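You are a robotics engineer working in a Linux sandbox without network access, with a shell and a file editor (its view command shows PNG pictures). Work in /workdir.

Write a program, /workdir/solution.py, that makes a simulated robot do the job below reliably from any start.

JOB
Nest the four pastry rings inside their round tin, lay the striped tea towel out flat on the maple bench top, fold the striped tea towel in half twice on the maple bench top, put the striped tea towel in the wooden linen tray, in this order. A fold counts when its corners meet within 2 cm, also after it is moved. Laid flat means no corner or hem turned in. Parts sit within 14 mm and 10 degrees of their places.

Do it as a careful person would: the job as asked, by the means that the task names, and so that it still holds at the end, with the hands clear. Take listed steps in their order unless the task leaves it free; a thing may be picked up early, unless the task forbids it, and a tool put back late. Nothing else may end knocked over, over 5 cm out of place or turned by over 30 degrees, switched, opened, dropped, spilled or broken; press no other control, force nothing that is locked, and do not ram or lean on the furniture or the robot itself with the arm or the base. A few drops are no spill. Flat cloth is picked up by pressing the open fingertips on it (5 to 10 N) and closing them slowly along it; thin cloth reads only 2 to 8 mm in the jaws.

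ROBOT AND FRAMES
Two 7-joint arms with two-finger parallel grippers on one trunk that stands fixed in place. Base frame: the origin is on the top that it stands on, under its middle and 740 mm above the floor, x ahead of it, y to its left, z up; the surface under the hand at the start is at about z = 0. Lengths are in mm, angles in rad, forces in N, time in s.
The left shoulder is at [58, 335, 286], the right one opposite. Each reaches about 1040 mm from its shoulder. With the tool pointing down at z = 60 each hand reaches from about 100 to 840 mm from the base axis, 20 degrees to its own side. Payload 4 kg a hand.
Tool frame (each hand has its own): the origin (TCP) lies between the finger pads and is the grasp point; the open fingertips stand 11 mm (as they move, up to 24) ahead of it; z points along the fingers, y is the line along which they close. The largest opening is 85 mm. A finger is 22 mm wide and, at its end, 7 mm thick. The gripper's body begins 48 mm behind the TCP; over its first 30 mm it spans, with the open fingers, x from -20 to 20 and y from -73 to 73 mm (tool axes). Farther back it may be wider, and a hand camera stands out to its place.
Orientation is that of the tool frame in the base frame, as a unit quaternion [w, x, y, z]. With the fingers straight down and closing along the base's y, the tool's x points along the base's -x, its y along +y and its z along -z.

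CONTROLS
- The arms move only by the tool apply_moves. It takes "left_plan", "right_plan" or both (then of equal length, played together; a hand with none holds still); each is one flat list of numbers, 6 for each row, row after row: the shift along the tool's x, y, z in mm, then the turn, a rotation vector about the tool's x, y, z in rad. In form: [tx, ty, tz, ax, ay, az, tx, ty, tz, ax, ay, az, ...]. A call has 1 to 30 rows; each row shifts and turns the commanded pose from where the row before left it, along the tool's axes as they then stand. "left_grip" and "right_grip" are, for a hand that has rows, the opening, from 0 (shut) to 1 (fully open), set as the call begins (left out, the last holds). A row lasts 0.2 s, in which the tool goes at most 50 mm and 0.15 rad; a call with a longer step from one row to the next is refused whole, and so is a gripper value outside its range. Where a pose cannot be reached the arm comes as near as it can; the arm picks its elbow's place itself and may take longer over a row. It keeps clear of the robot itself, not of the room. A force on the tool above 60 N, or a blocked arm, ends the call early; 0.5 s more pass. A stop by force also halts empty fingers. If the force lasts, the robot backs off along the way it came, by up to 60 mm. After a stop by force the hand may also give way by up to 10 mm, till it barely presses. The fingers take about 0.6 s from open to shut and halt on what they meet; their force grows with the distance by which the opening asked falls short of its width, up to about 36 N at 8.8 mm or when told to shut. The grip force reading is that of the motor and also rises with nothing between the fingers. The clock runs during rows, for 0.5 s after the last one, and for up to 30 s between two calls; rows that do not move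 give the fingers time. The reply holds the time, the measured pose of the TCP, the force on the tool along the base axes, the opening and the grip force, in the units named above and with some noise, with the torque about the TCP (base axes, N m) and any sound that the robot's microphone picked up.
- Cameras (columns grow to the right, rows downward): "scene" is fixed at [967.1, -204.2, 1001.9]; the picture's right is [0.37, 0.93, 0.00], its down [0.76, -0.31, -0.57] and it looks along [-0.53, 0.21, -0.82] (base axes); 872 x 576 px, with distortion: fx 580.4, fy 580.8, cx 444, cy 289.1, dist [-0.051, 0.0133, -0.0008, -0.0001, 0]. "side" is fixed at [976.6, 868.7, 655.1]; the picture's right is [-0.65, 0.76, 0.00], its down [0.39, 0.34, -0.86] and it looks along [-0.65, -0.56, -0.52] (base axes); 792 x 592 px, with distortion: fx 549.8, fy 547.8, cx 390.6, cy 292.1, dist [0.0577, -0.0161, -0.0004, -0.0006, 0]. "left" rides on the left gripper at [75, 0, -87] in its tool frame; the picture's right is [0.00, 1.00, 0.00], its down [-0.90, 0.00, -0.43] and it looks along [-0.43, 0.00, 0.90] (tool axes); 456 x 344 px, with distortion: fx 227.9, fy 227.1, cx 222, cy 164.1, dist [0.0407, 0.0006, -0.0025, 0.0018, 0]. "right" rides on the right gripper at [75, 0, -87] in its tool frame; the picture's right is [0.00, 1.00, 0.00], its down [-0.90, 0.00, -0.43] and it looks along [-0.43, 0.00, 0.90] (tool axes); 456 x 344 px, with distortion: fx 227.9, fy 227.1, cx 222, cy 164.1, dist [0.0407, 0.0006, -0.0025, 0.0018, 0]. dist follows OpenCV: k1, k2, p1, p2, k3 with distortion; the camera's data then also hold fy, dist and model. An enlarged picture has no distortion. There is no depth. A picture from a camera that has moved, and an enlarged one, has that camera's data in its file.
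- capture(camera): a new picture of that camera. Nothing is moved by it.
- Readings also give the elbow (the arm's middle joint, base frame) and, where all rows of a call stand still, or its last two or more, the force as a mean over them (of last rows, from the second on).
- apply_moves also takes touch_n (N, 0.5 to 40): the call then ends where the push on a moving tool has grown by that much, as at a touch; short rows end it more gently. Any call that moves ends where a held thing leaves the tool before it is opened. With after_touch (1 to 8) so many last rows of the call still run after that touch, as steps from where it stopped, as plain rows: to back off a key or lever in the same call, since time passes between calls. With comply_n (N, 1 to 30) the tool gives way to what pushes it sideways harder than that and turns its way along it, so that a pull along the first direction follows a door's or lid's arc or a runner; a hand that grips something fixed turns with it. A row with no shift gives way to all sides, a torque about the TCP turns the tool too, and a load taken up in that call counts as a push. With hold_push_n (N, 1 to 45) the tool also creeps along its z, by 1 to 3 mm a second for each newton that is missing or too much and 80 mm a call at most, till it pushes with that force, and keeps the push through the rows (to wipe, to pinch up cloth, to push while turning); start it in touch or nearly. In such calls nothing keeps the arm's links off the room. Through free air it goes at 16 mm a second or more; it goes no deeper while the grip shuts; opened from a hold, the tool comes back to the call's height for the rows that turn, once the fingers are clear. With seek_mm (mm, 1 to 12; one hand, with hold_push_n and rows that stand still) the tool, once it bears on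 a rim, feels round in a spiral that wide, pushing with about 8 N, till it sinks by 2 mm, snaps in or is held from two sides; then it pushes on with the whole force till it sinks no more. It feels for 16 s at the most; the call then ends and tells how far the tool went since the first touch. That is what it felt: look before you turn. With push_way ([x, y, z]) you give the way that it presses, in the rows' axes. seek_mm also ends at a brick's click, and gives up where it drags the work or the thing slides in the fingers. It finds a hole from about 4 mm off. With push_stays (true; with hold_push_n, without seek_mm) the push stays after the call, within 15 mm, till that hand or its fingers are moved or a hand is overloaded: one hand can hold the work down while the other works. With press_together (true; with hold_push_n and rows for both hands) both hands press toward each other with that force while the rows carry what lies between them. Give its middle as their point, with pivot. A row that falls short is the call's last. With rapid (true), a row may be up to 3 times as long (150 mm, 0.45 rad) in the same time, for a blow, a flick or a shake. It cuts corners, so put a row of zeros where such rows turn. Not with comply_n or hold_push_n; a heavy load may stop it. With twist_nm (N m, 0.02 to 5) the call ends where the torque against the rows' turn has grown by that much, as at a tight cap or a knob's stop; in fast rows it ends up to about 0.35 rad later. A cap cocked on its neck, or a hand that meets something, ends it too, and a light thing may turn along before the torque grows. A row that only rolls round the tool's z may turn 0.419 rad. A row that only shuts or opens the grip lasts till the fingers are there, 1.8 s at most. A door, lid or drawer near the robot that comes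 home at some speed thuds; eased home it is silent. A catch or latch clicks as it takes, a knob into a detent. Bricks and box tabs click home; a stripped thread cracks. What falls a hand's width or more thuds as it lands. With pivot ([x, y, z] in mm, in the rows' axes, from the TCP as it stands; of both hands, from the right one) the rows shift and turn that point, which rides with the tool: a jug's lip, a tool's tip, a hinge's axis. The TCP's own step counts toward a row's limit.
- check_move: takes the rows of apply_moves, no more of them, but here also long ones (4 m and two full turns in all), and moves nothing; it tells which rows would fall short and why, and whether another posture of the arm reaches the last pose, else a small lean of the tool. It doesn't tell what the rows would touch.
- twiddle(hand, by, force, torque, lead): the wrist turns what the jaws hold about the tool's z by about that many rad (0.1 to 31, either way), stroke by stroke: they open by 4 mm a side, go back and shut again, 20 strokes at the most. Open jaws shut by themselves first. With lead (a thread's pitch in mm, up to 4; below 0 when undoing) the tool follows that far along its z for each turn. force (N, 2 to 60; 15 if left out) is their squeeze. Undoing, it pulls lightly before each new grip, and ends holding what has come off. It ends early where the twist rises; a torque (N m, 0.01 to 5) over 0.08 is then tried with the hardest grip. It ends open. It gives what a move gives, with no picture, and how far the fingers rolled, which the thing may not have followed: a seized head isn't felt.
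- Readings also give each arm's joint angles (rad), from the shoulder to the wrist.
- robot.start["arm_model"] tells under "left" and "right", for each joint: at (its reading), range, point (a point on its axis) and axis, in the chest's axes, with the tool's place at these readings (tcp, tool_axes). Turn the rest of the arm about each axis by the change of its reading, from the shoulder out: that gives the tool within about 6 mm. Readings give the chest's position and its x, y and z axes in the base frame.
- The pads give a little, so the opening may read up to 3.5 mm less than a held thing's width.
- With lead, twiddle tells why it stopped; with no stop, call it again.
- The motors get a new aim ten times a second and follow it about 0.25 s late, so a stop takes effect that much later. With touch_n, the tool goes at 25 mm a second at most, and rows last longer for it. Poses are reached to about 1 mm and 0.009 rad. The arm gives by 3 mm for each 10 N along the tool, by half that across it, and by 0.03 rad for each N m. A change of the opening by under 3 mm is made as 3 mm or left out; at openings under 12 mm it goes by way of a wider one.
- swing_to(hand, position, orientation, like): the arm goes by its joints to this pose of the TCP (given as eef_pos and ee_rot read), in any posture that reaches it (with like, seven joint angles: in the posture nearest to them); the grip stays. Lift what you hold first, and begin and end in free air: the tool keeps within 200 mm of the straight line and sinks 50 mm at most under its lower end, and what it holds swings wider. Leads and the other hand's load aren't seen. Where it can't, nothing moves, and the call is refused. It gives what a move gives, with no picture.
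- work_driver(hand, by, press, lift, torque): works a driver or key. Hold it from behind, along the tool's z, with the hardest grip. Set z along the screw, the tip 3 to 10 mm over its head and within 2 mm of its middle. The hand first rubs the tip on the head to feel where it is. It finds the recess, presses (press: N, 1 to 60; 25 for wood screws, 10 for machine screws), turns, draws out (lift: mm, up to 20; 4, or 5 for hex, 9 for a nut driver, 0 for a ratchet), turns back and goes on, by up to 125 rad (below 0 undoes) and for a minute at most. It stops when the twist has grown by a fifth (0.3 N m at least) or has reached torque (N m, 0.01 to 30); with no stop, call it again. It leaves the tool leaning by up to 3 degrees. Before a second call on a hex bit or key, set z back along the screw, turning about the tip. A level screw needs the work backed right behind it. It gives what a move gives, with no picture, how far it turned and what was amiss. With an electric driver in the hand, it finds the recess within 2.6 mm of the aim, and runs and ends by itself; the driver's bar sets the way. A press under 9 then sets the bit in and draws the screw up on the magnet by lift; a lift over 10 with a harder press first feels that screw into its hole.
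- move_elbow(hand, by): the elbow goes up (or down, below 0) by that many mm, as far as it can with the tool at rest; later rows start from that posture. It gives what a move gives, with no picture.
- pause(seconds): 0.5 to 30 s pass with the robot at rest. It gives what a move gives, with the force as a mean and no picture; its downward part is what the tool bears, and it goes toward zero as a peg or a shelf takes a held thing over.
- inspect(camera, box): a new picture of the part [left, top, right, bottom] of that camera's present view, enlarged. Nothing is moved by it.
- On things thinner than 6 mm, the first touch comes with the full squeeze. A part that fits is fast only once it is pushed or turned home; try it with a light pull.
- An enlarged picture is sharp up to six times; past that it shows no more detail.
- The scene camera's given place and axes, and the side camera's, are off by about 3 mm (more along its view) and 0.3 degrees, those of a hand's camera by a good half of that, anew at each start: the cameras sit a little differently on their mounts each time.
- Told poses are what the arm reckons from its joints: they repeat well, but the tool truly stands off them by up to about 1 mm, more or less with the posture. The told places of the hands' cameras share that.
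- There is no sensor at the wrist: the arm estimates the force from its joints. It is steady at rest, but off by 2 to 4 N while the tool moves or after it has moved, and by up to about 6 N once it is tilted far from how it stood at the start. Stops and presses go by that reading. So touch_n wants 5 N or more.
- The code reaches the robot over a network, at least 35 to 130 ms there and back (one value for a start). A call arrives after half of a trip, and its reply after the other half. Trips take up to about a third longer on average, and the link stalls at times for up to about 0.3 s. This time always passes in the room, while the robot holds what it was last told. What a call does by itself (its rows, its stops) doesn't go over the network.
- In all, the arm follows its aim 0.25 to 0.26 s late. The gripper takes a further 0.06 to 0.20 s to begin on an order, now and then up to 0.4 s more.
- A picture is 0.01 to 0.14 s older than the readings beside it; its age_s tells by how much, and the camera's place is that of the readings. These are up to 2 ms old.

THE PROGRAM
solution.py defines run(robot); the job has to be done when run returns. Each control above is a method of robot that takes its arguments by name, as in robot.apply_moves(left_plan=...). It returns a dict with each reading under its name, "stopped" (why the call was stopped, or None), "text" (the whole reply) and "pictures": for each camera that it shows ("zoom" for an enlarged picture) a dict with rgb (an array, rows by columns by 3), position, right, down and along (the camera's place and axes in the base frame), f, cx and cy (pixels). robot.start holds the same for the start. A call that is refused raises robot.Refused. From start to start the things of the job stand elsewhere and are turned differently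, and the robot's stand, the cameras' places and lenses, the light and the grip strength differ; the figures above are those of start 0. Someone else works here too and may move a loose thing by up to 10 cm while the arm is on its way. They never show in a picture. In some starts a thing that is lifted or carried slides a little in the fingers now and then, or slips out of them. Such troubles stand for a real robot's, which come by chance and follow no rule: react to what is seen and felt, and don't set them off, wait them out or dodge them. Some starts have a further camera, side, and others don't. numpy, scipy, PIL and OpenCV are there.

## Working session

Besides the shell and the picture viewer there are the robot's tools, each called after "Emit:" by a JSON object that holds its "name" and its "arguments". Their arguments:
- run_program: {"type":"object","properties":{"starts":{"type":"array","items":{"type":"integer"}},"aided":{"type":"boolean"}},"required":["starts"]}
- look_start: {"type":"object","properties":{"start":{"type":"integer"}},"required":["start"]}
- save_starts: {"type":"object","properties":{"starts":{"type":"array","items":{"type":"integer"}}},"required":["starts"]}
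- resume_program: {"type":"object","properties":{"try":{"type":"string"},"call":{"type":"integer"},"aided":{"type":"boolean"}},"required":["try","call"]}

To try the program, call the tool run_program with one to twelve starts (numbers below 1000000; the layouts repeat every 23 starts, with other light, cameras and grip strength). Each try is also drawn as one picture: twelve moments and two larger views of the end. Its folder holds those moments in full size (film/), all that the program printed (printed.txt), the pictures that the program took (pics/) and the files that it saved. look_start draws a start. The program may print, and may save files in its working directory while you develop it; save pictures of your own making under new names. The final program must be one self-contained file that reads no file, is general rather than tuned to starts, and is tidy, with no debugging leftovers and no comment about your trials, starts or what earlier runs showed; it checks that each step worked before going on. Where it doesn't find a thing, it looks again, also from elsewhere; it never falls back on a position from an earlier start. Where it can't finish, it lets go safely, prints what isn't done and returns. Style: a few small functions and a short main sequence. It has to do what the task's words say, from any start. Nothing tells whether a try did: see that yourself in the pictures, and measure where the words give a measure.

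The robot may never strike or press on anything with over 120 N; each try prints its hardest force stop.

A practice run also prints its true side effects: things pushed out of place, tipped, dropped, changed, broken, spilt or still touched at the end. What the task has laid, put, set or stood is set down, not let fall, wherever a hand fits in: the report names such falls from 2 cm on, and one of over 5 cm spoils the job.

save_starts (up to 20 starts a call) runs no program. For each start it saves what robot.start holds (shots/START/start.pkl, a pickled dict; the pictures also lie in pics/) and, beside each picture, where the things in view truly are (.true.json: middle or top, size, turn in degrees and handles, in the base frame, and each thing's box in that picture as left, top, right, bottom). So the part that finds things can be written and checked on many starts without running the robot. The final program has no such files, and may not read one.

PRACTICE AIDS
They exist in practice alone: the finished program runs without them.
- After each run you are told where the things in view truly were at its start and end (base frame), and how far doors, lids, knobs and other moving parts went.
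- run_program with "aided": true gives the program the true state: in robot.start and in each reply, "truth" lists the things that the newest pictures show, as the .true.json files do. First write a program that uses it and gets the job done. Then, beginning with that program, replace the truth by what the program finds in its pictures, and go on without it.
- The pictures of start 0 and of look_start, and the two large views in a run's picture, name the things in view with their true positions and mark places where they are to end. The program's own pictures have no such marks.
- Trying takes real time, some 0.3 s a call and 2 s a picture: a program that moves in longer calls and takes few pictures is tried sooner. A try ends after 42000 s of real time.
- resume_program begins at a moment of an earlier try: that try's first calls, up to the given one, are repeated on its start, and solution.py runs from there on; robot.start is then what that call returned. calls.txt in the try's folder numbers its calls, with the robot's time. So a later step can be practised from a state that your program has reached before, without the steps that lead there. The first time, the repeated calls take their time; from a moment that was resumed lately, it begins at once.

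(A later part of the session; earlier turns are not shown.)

```bash
cd /workdir; ls; ls src dev runs | head -120; wc -l src/*.py dev/*.py
```

```text
__pycache__
dev
mk.sh
pics
runs
shots
solution.py
src
start0
v
dev:
cam.py
crop.py
e1.py
e2.py
e3.py
e4.py
lay.py
lib.py
mock.py
mont.py
off.py
p1.py
p2.py
p3.py
p4.py
p5.py
ph.py
q1.py
s1.py
s2.py
s3.py
s4.py
s5.py
s6.py
s7.py
s8.py
s9.py
sum.py
t1.py
tm.py
v1.py
x_collect.py

runs:
003_start0
004_start8
005_start8
006_start11
006_start15
006_start21
006_start3
006_start7
006_start9
007_start0
007_start1
007_start11
007_start14
007_start15
007_start16
007_start18
007_start2
007_start22
007_start3
007_start5
007_start7
008_start0
008_start14
008_start15
008_start7
009_start0
009_start14
009_start15
009_start7
010_start0
010_start11
010_start13
010_start14
010_start16
010_start17
010_start18
010_start2
010_start22
010_start5
010_start6
010_start7
011_start14
011_start15
011_start16
011_start5
011_start6
011_start7
012_start14
012_start15
012_start2
012_start5
012_start6
012_start7
013_start0
013_start12
013_start16
013_start3
013_start5
014_start0
014_start12
014_start13
014_start16
014_start19
014_start21
014_start3
014_start5
014_start8
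014_start9
015_start0
016_start0
017_start0
017_start10
017_start12
017_start13
017_start16
017_start17
017_start20
017_start3
017_start5
018_start5
019_start0
019_start1
019_start10
019_start11
019_start12
   113 src/10_head.py
   100 src/20_vision.py
   208 src/25_finders.py
    73 src/27_cloth.py
   248 src/30_robot.py
   277 src/40_rings.py
    80 src/45_tray.py
   267 src/50_towel.py
    14 src/80_main.py
    63 src/90_debug.py
    12 dev/cam.py
    19 dev/crop.py
    10 dev/e1.py
    17 dev/e2.py
    19 dev/e3.py
    21 dev/e4.py
    39 dev/lay.py
    55 dev/lib.py
    75 dev/mock.py
    13 dev/mont.py
    17 dev/off.py
    72 dev/p1.py
    81 dev/p2.py
    70 dev/p3.py
   116 dev/p4.py
   146 dev/p5.py
   104 dev/ph.py
    60 dev/q1.py
     9 dev/s1.py
    15 dev/s2.py
    14 dev/s3.py
    21 dev/s4.py
    19 dev/s5.py
    36 dev/s6.py
    12 dev/s7.py
    30 dev/s8.py
    36 dev/s9.py
    15 dev/sum.py
    15 dev/t1.py
    24 dev/tm.py
    19 dev/v1.py
    13 dev/x_collect.py
  2667 total
```

```bash
cd /workdir; cat src/10_head.py src/20_vision.py src/30_robot.py
```

```text
"""Nest four pastry rings in their tin, then spread a tea towel, fold it twice and lay it in the tray.

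Lengths are in mm and angles in rad, in the robot's base frame.
"""
from collections import namedtuple
from contextlib import suppress
from itertools import product, takewhile

import cv2
import numpy as np
from scipy import ndimage
from scipy.optimize import least_squares, minimize
from scipy.spatial.transform import Rotation

RINGS = {"red": 30, "yellow": 40, "green": 50, "blue": 60}  # diameters, in the order of nesting
RING_HEIGHT = 28
RIM_INSET = 1.6  # from a ring's outside to the middle of its fluted edge
TIN_DIAMETER, TIN_HEIGHT, TIN_FLOOR = 72, 14, 2.5
BOARD_SIZE, BOARD_HEIGHT = (270, 190), 10
TRAY_SIZE, TRAY_HEIGHT, TRAY_FLOOR = (320, 260), 30, 6
TOWEL_LONG, TOWEL_SHORT = 470, 328
BENCH_FRONT = 577
HANDS = ("left", "right")
UP = np.array([0.0, 0.0, 1.0])

Pose = namedtuple("Pose", "at axes")
Round = namedtuple("Round", "at axis")  # a ring's middle, or the middle of the tin's rim
Rect = namedtuple("Rect", "at angle size")  # size[0] lies along the angle


class Trouble(Exception):
    """A step did not go as it should."""


# ---------------------------------------------------------------- geometry

def norm(v):
    return np.linalg.norm(v, axis=-1)


def unit(v):
    return np.asarray(v, float) / max(norm(v), 1e-9)


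def heading(angle):
    return np.array([np.cos(angle), np.sin(angle)])


def bearing(v):
    return np.arctan2(v[1], v[0])


def across(v):
    return np.array([-v[1], v[0]])


def rotated(v, angle):
    return np.cos(angle) * np.asarray(v) + np.sin(angle) * across(v)


def at_height(xy, z):
    xy = np.asarray(xy, float)[..., :2]
    return np.concatenate([xy, np.full(xy.shape[:-1] + (1,), float(z))], -1)


def turned(vector):
    return Rotation.from_rotvec(vector).as_matrix()


def turn_onto(a, b):
    """The smallest rotation that takes direction a to direction b."""
    normal = np.cross(a, b)
    return turned(unit(normal) * np.arctan2(norm(normal), a @ b))


def tilt(axis):
    return np.arccos(min(abs(axis[2]), 1.0))


def downward(yaw=0.0, pitch=0.0):
    """Tool axes with the fingers down; at yaw 0 they close along y, with the camera toward the robot."""
    return turned(UP * yaw) @ np.diag([-1.0, 1.0, -1.0]) @ turned([0, pitch, 0])


def circle(centre, axis, radius, count=60):
    angles = np.arange(count) * 2 * np.pi / count
    return centre + radius * at_height(heading(angles).T, 0) @ turn_onto(UP, axis).T


def ball(centre, radius):
    return np.concatenate([circle(centre, axis, radius, 16) for axis in np.eye(3)])


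def rect_axes(rect):
    return np.array([heading(rect.angle), across(heading(rect.angle))])


def rect_corners(rect):
    signs = np.array([[1, 1], [-1, 1], [-1, -1], [1, -1]])
    return rect.at + (signs * rect.size / 2) @ rect_axes(rect)


def rect_outline(rect, count=30):
    corners = rect_corners(rect)
    return np.linspace(corners, np.roll(corners, -1, 0), count, endpoint=False).reshape(-1, 2)


def outside_by(rect, points):
    """How far points lie outside a rectangle; below 0 inside it."""
    beyond = np.abs((np.asarray(points)[..., :2] - rect.at) @ rect_axes(rect).T) - np.array(rect.size) / 2
    return norm(np.maximum(beyond, 0)) + np.minimum(beyond.max(-1), 0)


# ---------------------------------------------------------------- pictures

def project(picture, points):
    rays = np.asarray(points, float) - picture["position"]
    depth = np.maximum(rays @ picture["along"], 1.0)
    x, y = rays @ picture["right"] / depth, rays @ picture["down"] / depth
    if "dist" in picture:
        k1, k2, p1, p2, k3 = picture["dist"]
        r = np.minimum(x * x + y * y, 2.0)
        gain = 1 + r * (k1 + r * (k2 + r * k3))
        x, y = x * gain + 2 * p1 * x * y + p2 * (r + 2 * x * x), y * gain + p1 * (r + 2 * y * y) + 2 * p2 * x * y
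    return np.stack([picture["cx"] + picture["f"] * x, picture["cy"] + picture.get("fy", picture["f"]) * y], -1)


def sample(image, pixels, beyond=0.0):
    return ndimage.map_coordinates(image.astype(np.float32, copy=False), [pixels[..., 1], pixels[..., 0]],
                                   output=float, order=1, cval=beyond)


def disc(radius):
    size = 2 * int(round(radius)) + 1
    return cv2.getStructuringElement(cv2.MORPH_ELLIPSE, (size, size))


def morph(mask, operation, radius):
    return cv2.morphologyEx(mask.astype(np.uint8), operation, disc(radius)) > 0


def largest(mask):
    labels, count = ndimage.label(mask)
    return labels == 1 + np.argmax(np.bincount(labels.ravel())[1:]) if count else mask


def edge_distance(mask):
    """Signed distance in pixels from a mask's edge; below 0 inside it."""
    out, inside = (cv2.distanceTransform(m.astype(np.uint8), cv2.DIST_L2, 5) for m in (~mask, mask))
    return np.where(mask, 0.5 - inside, out - 0.5).clip(-1e3, 1e3)


def tints(rgb, wood):
    """Brightness, red against green and green against blue, as logarithms relative to the bench's wood."""
    logs = np.log(cv2.GaussianBlur(rgb.astype(np.float32), (0, 0), 0.8) / wood + 0.04)
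    return logs.mean(-1), logs[..., 0] - logs[..., 1], logs[..., 1] - logs[..., 2]


def colours(rgb, wood):
    _, red, yellow = tints(rgb, wood)
    masks = {"red": red > 0.35,
             "yellow": (yellow > 0.45) & (np.abs(red) < 0.25),
             "green": (red < -0.22) & (yellow > -0.06),
             "blue": yellow < -0.5}
    painted = np.any(list(masks.values()), 0)
    masks["grey"] = (red + yellow < -0.28) & ~painted
    masks["thing"] = masks["grey"] | painted
    return masks


class Plan:
    """What pictures show of a level plane, seen from straight above: rows run along x, columns along y."""

    def __init__(self, pictures, low, high, z=0.0, step=2.0):
        self.low, self.step = np.array(low, float), step
        self.points = np.stack(np.meshgrid(*(np.arange(a, b, step) for a, b in zip(low, high)), indexing="ij"), -1)
        self.rgb = np.ones(self.points.shape[:2] + (3,), np.float32)
        self.seen = np.zeros(self.points.shape[:2], bool)
        for picture in pictures:
            pixels = project(picture, at_height(self.points, z)).astype(np.float32)
            fresh = (sample(picture["clear"], pixels) > 0.99) & ~self.seen
            rgb = cv2.remap(picture["rgb"], pixels, None, cv2.INTER_LINEAR) / picture["wood"]
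            self.rgb[fresh] = rgb[fresh]
            self.seen |= fresh
        self.masks = colours(self.rgb, 1.0)

    def read(self, image, points, beyond=0.0):
        return sample(image, (np.asarray(points)[..., :2] - self.low)[..., ::-1] / self.step, beyond)

    def peak(self, score):
        return self.points[np.unravel_index(np.argmax(score), score.shape)]

    def morph(self, mask, operation, radius):
        return morph(mask, operation, radius / self.step)


def fit_rect(plan, feature, size, near, far):
    """The rectangle along whose outline the feature falls most from `near` inside to `far` outside."""
    def bands(at, angle):
        return [rect_outline(Rect(at, angle, np.add(size, 2 * grow)), 80) for grow in (-near, far)]

    reach = int(norm(size) / 2 / plan.step) + 10
    found = []
    for angle in np.radians(np.arange(-90, 90, 2)):
        kernel = np.zeros((2 * reach + 1,) * 2, np.float32)
        for band, sign in zip(bands(np.zeros(2), angle), (1, -1)):
            np.add.at(kernel, tuple(np.round(band / plan.step + reach).astype(int).T), sign / len(band))
        score = cv2.filter2D(feature, -1, kernel, borderType=cv2.BORDER_CONSTANT)
        found.append((score.max(), angle, plan.peak(score)))
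    score, angle, at = max(found, key=lambda f: f[0])
    return Rect(at, angle, size), score


# ---------------------------------------------------------------- the robot

SHOULDERS = {"left": np.array([60.0, 330.0, 286.0]), "right": np.array([60.0, -330.0, 286.0])}
CAMERA_IN_TOOL = np.array([75.0, 0.0, -87.0])
PARKED = {"left": np.array([300.0, 640.0, 330.0]), "right": np.array([300.0, -440.0, 400.0])}
MAX_OPENING = 85
TRAVEL_HEIGHT = 120


def tip_length(opening):
    """How far the fingertips stand ahead of the TCP."""
    return np.sqrt(57 ** 2 - (opening / 2 - 5.5) ** 2) - 32.7


def hand_boxes(opening):
    """The hand as boxes in the tool frame, each with its low and high corner: four of the fingers, body, camera."""
    tip, gap = tip_length(opening), opening / 2
    finger = [([-11, gap, tip - 20], [11, gap + 9, tip]), ([-19, 0.6 * gap, -50], [19, gap + 31, tip - 27])]
    mirrored = [([a[0], -b[1], a[2]], [b[0], -a[1], b[2]]) for a, b in finger]
    return np.array(finger + mirrored + [([-38, -45, -220], [38, 45, -65]), (CAMERA_IN_TOOL - 20, CAMERA_IN_TOOL + 20)])


def clearance(pose, opening, obstacles):
    """The least distance from the hand at this pose to any of these points."""
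    local = ((obstacles - pose.at) @ pose.axes)[:, None]
    low, high = hand_boxes(opening).transpose(1, 0, 2)
    beyond = np.maximum(low - local, local - high)
    return (norm(np.maximum(beyond, 0)) + np.minimum(beyond.max(-1), 0)).min(initial=1e3)


def easy_yaw(hand, at, yaw=None, period=np.pi):
    """The yaw in the middle of the wrist's range at a place, or the equivalent of a yaw that is nearest to it."""
    middle = bearing(at[:2] - SHOULDERS[hand][:2]) - np.pi
    return middle if yaw is None else middle + (yaw - middle + period / 2) % period - period / 2


def leaning(lean, yaw):
    """Tool axes at a yaw, leant over by a level rotation vector."""
    return turned(lean) @ downward(yaw)


def least_lean(radius, z):
    """How far the fingers must point away from the shoulder for their tips to get to this radius and height."""
    upper, fore, hand = 421, 314, 336
    for lean in sorted(np.arange(-0.5, 1.2, 0.02), key=abs):
        wrist = np.array([radius - hand * np.sin(lean), z + hand * np.cos(lean) - SHOULDERS["left"][2]])
        span = norm(wrist)
        if 236 < span < 712:
            elbow = np.arccos((span ** 2 + fore ** 2 - upper ** 2) / (2 * span * fore))
            if bearing(wrist) - elbow + np.pi / 2 - lean < 1.98:
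                return lean
    raise Trouble("a place is out of reach")


def fingertips(hand, at, z, yaw, opening=0):
    """The pose that has the fingertips at this place, as upright as the arm allows."""
    out = np.asarray(at, float)[:2] - SHOULDERS[hand][:2]
    middle = easy_yaw(hand, np.asarray(at, float))
    yaw = middle + np.clip((yaw - middle + np.pi) % (2 * np.pi) - np.pi, -2.9, 2.9)
    axes = leaning(-least_lean(norm(out), z) * at_height(across(unit(out)), 0), yaw)
    return Pose(at_height(at, z) - tip_length(opening) * axes[:, 2], axes)


def tips_of(pose, opening=0):
    return pose.at + tip_length(opening) * pose.axes[:, 2]


def lean_and_yaw(hand, pose):
    lean = turn_onto(-UP, pose.axes[:, 2])
    yaw = bearing(-(lean.T @ pose.axes)[:, 0])
    return Rotation.from_matrix(lean).as_rotvec(), easy_yaw(hand, pose.at, yaw, 2 * np.pi)


def between(hand, a, b, count):
    """Poses along the straight way from a to b, with the wrist turning the way that its range allows."""
    (lean_a, yaw_a), (lean_b, yaw_b) = lean_and_yaw(hand, a), lean_and_yaw(hand, b)
    return [Pose(a.at + (b.at - a.at) * t, leaning(lean_a + (lean_b - lean_a) * t, yaw_a + (yaw_b - yaw_a) * t))
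            for t in np.arange(1, count + 1) / count]


def row_count(hand, a, b, step):
    (lean_a, yaw_a), (lean_b, yaw_b) = lean_and_yaw(hand, a), lean_and_yaw(hand, b)
    turn = norm(lean_b - lean_a) + abs(yaw_b - yaw_a)
    return int(np.ceil(max(norm(b.at - a.at) / step, turn / 0.145, 1e-3)))


def as_rows(poses):
    return [float(value) for a, b in zip(poses, poses[1:])
            for value in (*a.axes.T @ (b.at - a.at), *Rotation.from_matrix(a.axes.T @ b.axes).as_rotvec())]


def shifted(pose, shift):
    return Pose(pose.at + shift, pose.axes)


def view_pose(target, distance, yaw):
    """The upright hand pose whose camera has the target in the middle of the view that the fingers leave free."""
    axes = downward(yaw)
    return Pose(target - axes @ (distance * unit([-0.19, 0, 1]) + CAMERA_IN_TOOL), axes)


def mount_error(picture, pose):
    """How far a hand camera sits from its told place, in the tool frame, by where it sees the open fingers' edges."""
    field = edge_distance(morph(tints(picture["rgb"], picture["wood"])[0] < -0.85, cv2.MORPH_OPEN, 2))
    edges = np.concatenate([np.linspace([7.5, 42.6, 11], [-4.5, 42.6, 11], 8),
                            np.linspace([-10.5, 42.6, 5], [-10.5, 42.6, -13], 8)])
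    edges, error = np.concatenate([edges, edges * [1, -1, 1]]), np.zeros(3)
    for softness in (7, 1):
        fit = least_squares(lambda e: sample(field, project(picture, pose.at + (edges - e) @ pose.axes.T), 30),
                            error, loss="cauchy", f_scale=softness)
        error = fit.x
    return error if np.mean(np.abs(fit.fun) < 1.5) > 0.8 else np.zeros(3)


class Bot:
    """The robot's controls in terms of poses in the base frame."""

    def __init__(self, robot):
        self.robot, self.readings, self.wood, self.mounts = robot, robot.start, {}, {}

    def pose(self, hand):
        w, x, y, z = self.readings[hand + "_ee_rot"]
        return Pose(np.array(self.readings[hand + "_eef_pos"], float), Rotation.from_quat([x, y, z, w]).as_matrix())

    def opening(self, hand):
        return self.readings[hand + "_grip_width"]

    def holds(self, hand):
        return self.readings[hand + "_grasp_force"] > 8 and self.opening(hand) > 0.8

    def send(self, paths, grips=None, **options):
        """Play lists of poses, one row from each to the next; gives the reason if that was stopped."""
        options.update({hand + "_grip": min(opening / MAX_OPENING, 1.0) for hand, opening in (grips or {}).items()})
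        for first in range(0, len(next(iter(paths.values()))) - 1, 30):
            plans = {hand + "_plan": as_rows(path[first:first + 31]) for hand, path in paths.items()}
            self.readings = self.robot.apply_moves(**plans, **options)
            if self.readings["stopped"]:
                return self.readings["stopped"]
        return None

    def route(self, ways, step, rest=0):
        """Rows through lists of waypoints, which the hands pass at the same moments."""
        paths = {hand: [self.pose(hand)] for hand in ways}
        for goals in zip(*ways.values()):
            count = max(row_count(hand, paths[hand][-1], goal, step) for hand, goal in zip(ways, goals))
            for hand, goal in zip(ways, goals):
                paths[hand] += between(hand, paths[hand][-1], goal, count)
        return {hand: path + path[-1:] * rest for hand, path in paths.items()}

    def follow(self, ways, step=48, grips=None, rest=0):
        stopped = self.send(self.route(ways, step, rest), grips)
        if stopped:
            raise Trouble(stopped)
        for hand, way in ways.items():
            if norm(self.pose(hand).at - way[-1].at) > 15:
                raise Trouble(f"the {hand} hand did not get to its goal")

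    def move(self, hand, *way, step=48, grip=None, rest=0):
        self.follow({hand: way}, step, None if grip is None else {hand: grip}, rest)

    def feel(self, hand, shift, step):
        """Move slowly until the tool meets something; tells whether it did."""
        stopped = self.shift({hand: shift}, step, touch_n=6)
        if stopped and "as much as was asked" not in stopped:
            raise Trouble(stopped)
        return bool(stopped)

    def grip(self, grips, rows=1, **options):
        self.send({hand: [self.pose(hand)] * (rows + 1) for hand in grips}, grips, **options)

    def shift(self, shifts, step=48, **options):
        return self.send(self.route({hand: [shifted(self.pose(hand), shift)] for hand, shift in shifts.items()}, step),
                         **options)

    def rise(self, hands, z):
        low = [hand for hand in hands if self.pose(hand).at[2] < z]
        if low:
            self.follow({hand: [Pose(at_height(self.pose(hand).at, z), self.pose(hand).axes)] for hand in low})

    def park(self, hands):
        """Raise the hands and take them to their own sides, out of the fixed camera's view of the work."""
        self.rise(hands, TRAVEL_HEIGHT)
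        self.follow({hand: [Pose(PARKED[hand], downward(easy_yaw(hand, PARKED[hand])))] for hand in hands},
                    grips={hand: MAX_OPENING for hand in hands})

    def calibrate(self):
        """Have each hand's camera look at its own fingertips against the bare back of the bench."""
        places = {"left": np.array([280.0, 330.0, 220.0]), "right": np.array([240.0, -140.0, 200.0])}
        self.follow({hand: [Pose(at, downward(-np.pi))] for hand, at in places.items()},
                    grips={hand: MAX_OPENING for hand in HANDS}, rest=2)
        for hand in HANDS:
            pose = self.pose(hand)
            tips = pose.at + np.array(list(product((-25, 25), (-55, 55), [11]))) @ pose.axes.T
            self.mounts[hand] = mount_error(self.look(hand, tips), pose)

    def look(self, camera, around=None):
        """A picture, enlarged to what holds these points, with the wood's colour and where no robot is in the way."""
        if around is None or camera not in self.wood:
            picture = self.annotate(self.robot.capture(camera=camera)["pictures"][camera], camera)
            if around is None:
                return picture
        pixels = project(self.camera_now(camera), around)
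        size = self.robot.start["pictures"][camera]["rgb"].shape[1::-1]
        low, high = np.clip(pixels.min(0), 0, np.subtract(size, 30)), np.clip(pixels.max(0), 30, size)
        box = [int(v) for v in (*low, *np.maximum(high, low + 30))]
        return self.annotate(self.robot.inspect(camera=camera, box=box)["pictures"]["zoom"], camera)

    def camera_now(self, camera):
        picture = dict(self.robot.start["pictures"][camera])
        if camera in HANDS:
            then, now = Bot(self.robot).pose(camera), self.pose(camera)
            turn = now.axes @ then.axes.T
            picture.update({axis: turn @ picture[axis] for axis in ("right", "down", "along")},
                           position=now.at + turn @ (picture["position"] - then.at))
        return picture

    def annotate(self, picture, camera):
        if camera in self.mounts:
            picture = dict(picture, position=picture["position"] + self.pose(camera).axes @ self.mounts[camera])
        picture = dict(picture, clear=(~self.own_body(picture, camera)).astype(np.float32))
        if camera not in self.wood:
            pixels = project(picture, np.array(list(product(range(120, 560, 6), range(-120, 400, 6), [0]))))
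            columns, rows = pixels[sample(picture["clear"], pixels) > 0.99].astype(int).T
            rgb = picture["rgb"][rows, columns].astype(np.float32)
            warmth = rgb[:, 0] / (rgb[:, 2] + 1)
            self.wood[camera] = np.median(rgb[warmth > 0.85 * np.percentile(warmth, 70)], 0)
        return dict(picture, wood=self.wood[camera])

    def own_body(self, picture, camera):
        """The pixels that the robot's hands and arms cover."""
        parts = []
        for hand in HANDS:
            pose, shoulder = self.pose(hand), SHOULDERS[hand]
            boxes = hand_boxes(self.opening(hand)) + np.array([[-1.5], [1.5]])
            parts += [pose.at + np.array(list(product(*box.T))) @ pose.axes.T
                      for box in (boxes[:4] if hand == camera else boxes)]
            joints = [at_height(shoulder, 0), shoulder, np.array(self.readings[hand + "_elbow"], float),
                      pose.at - 310 * pose.axes[:, 2], pose.at - 190 * pose.axes[:, 2]]
            for a, b in list(zip(joints, joints[1:]))[:1 if hand == camera else None]:
                parts.append(np.concatenate([circle(end, unit(b - a), 58, 12) for end in np.linspace(a, b, 8)]))
        parts.append(np.concatenate([circle(z * UP, UP, 60, 12) for z in (0, 120)]))
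        covered = np.zeros(picture["rgb"].shape[:2], bool)
        for points in parts:
            ahead = (points - picture["position"]) @ picture["along"] > 0.55 * norm(points - picture["position"])
            covered |= hull_mask(covered.shape, project(picture, points[ahead]))
        return covered
```

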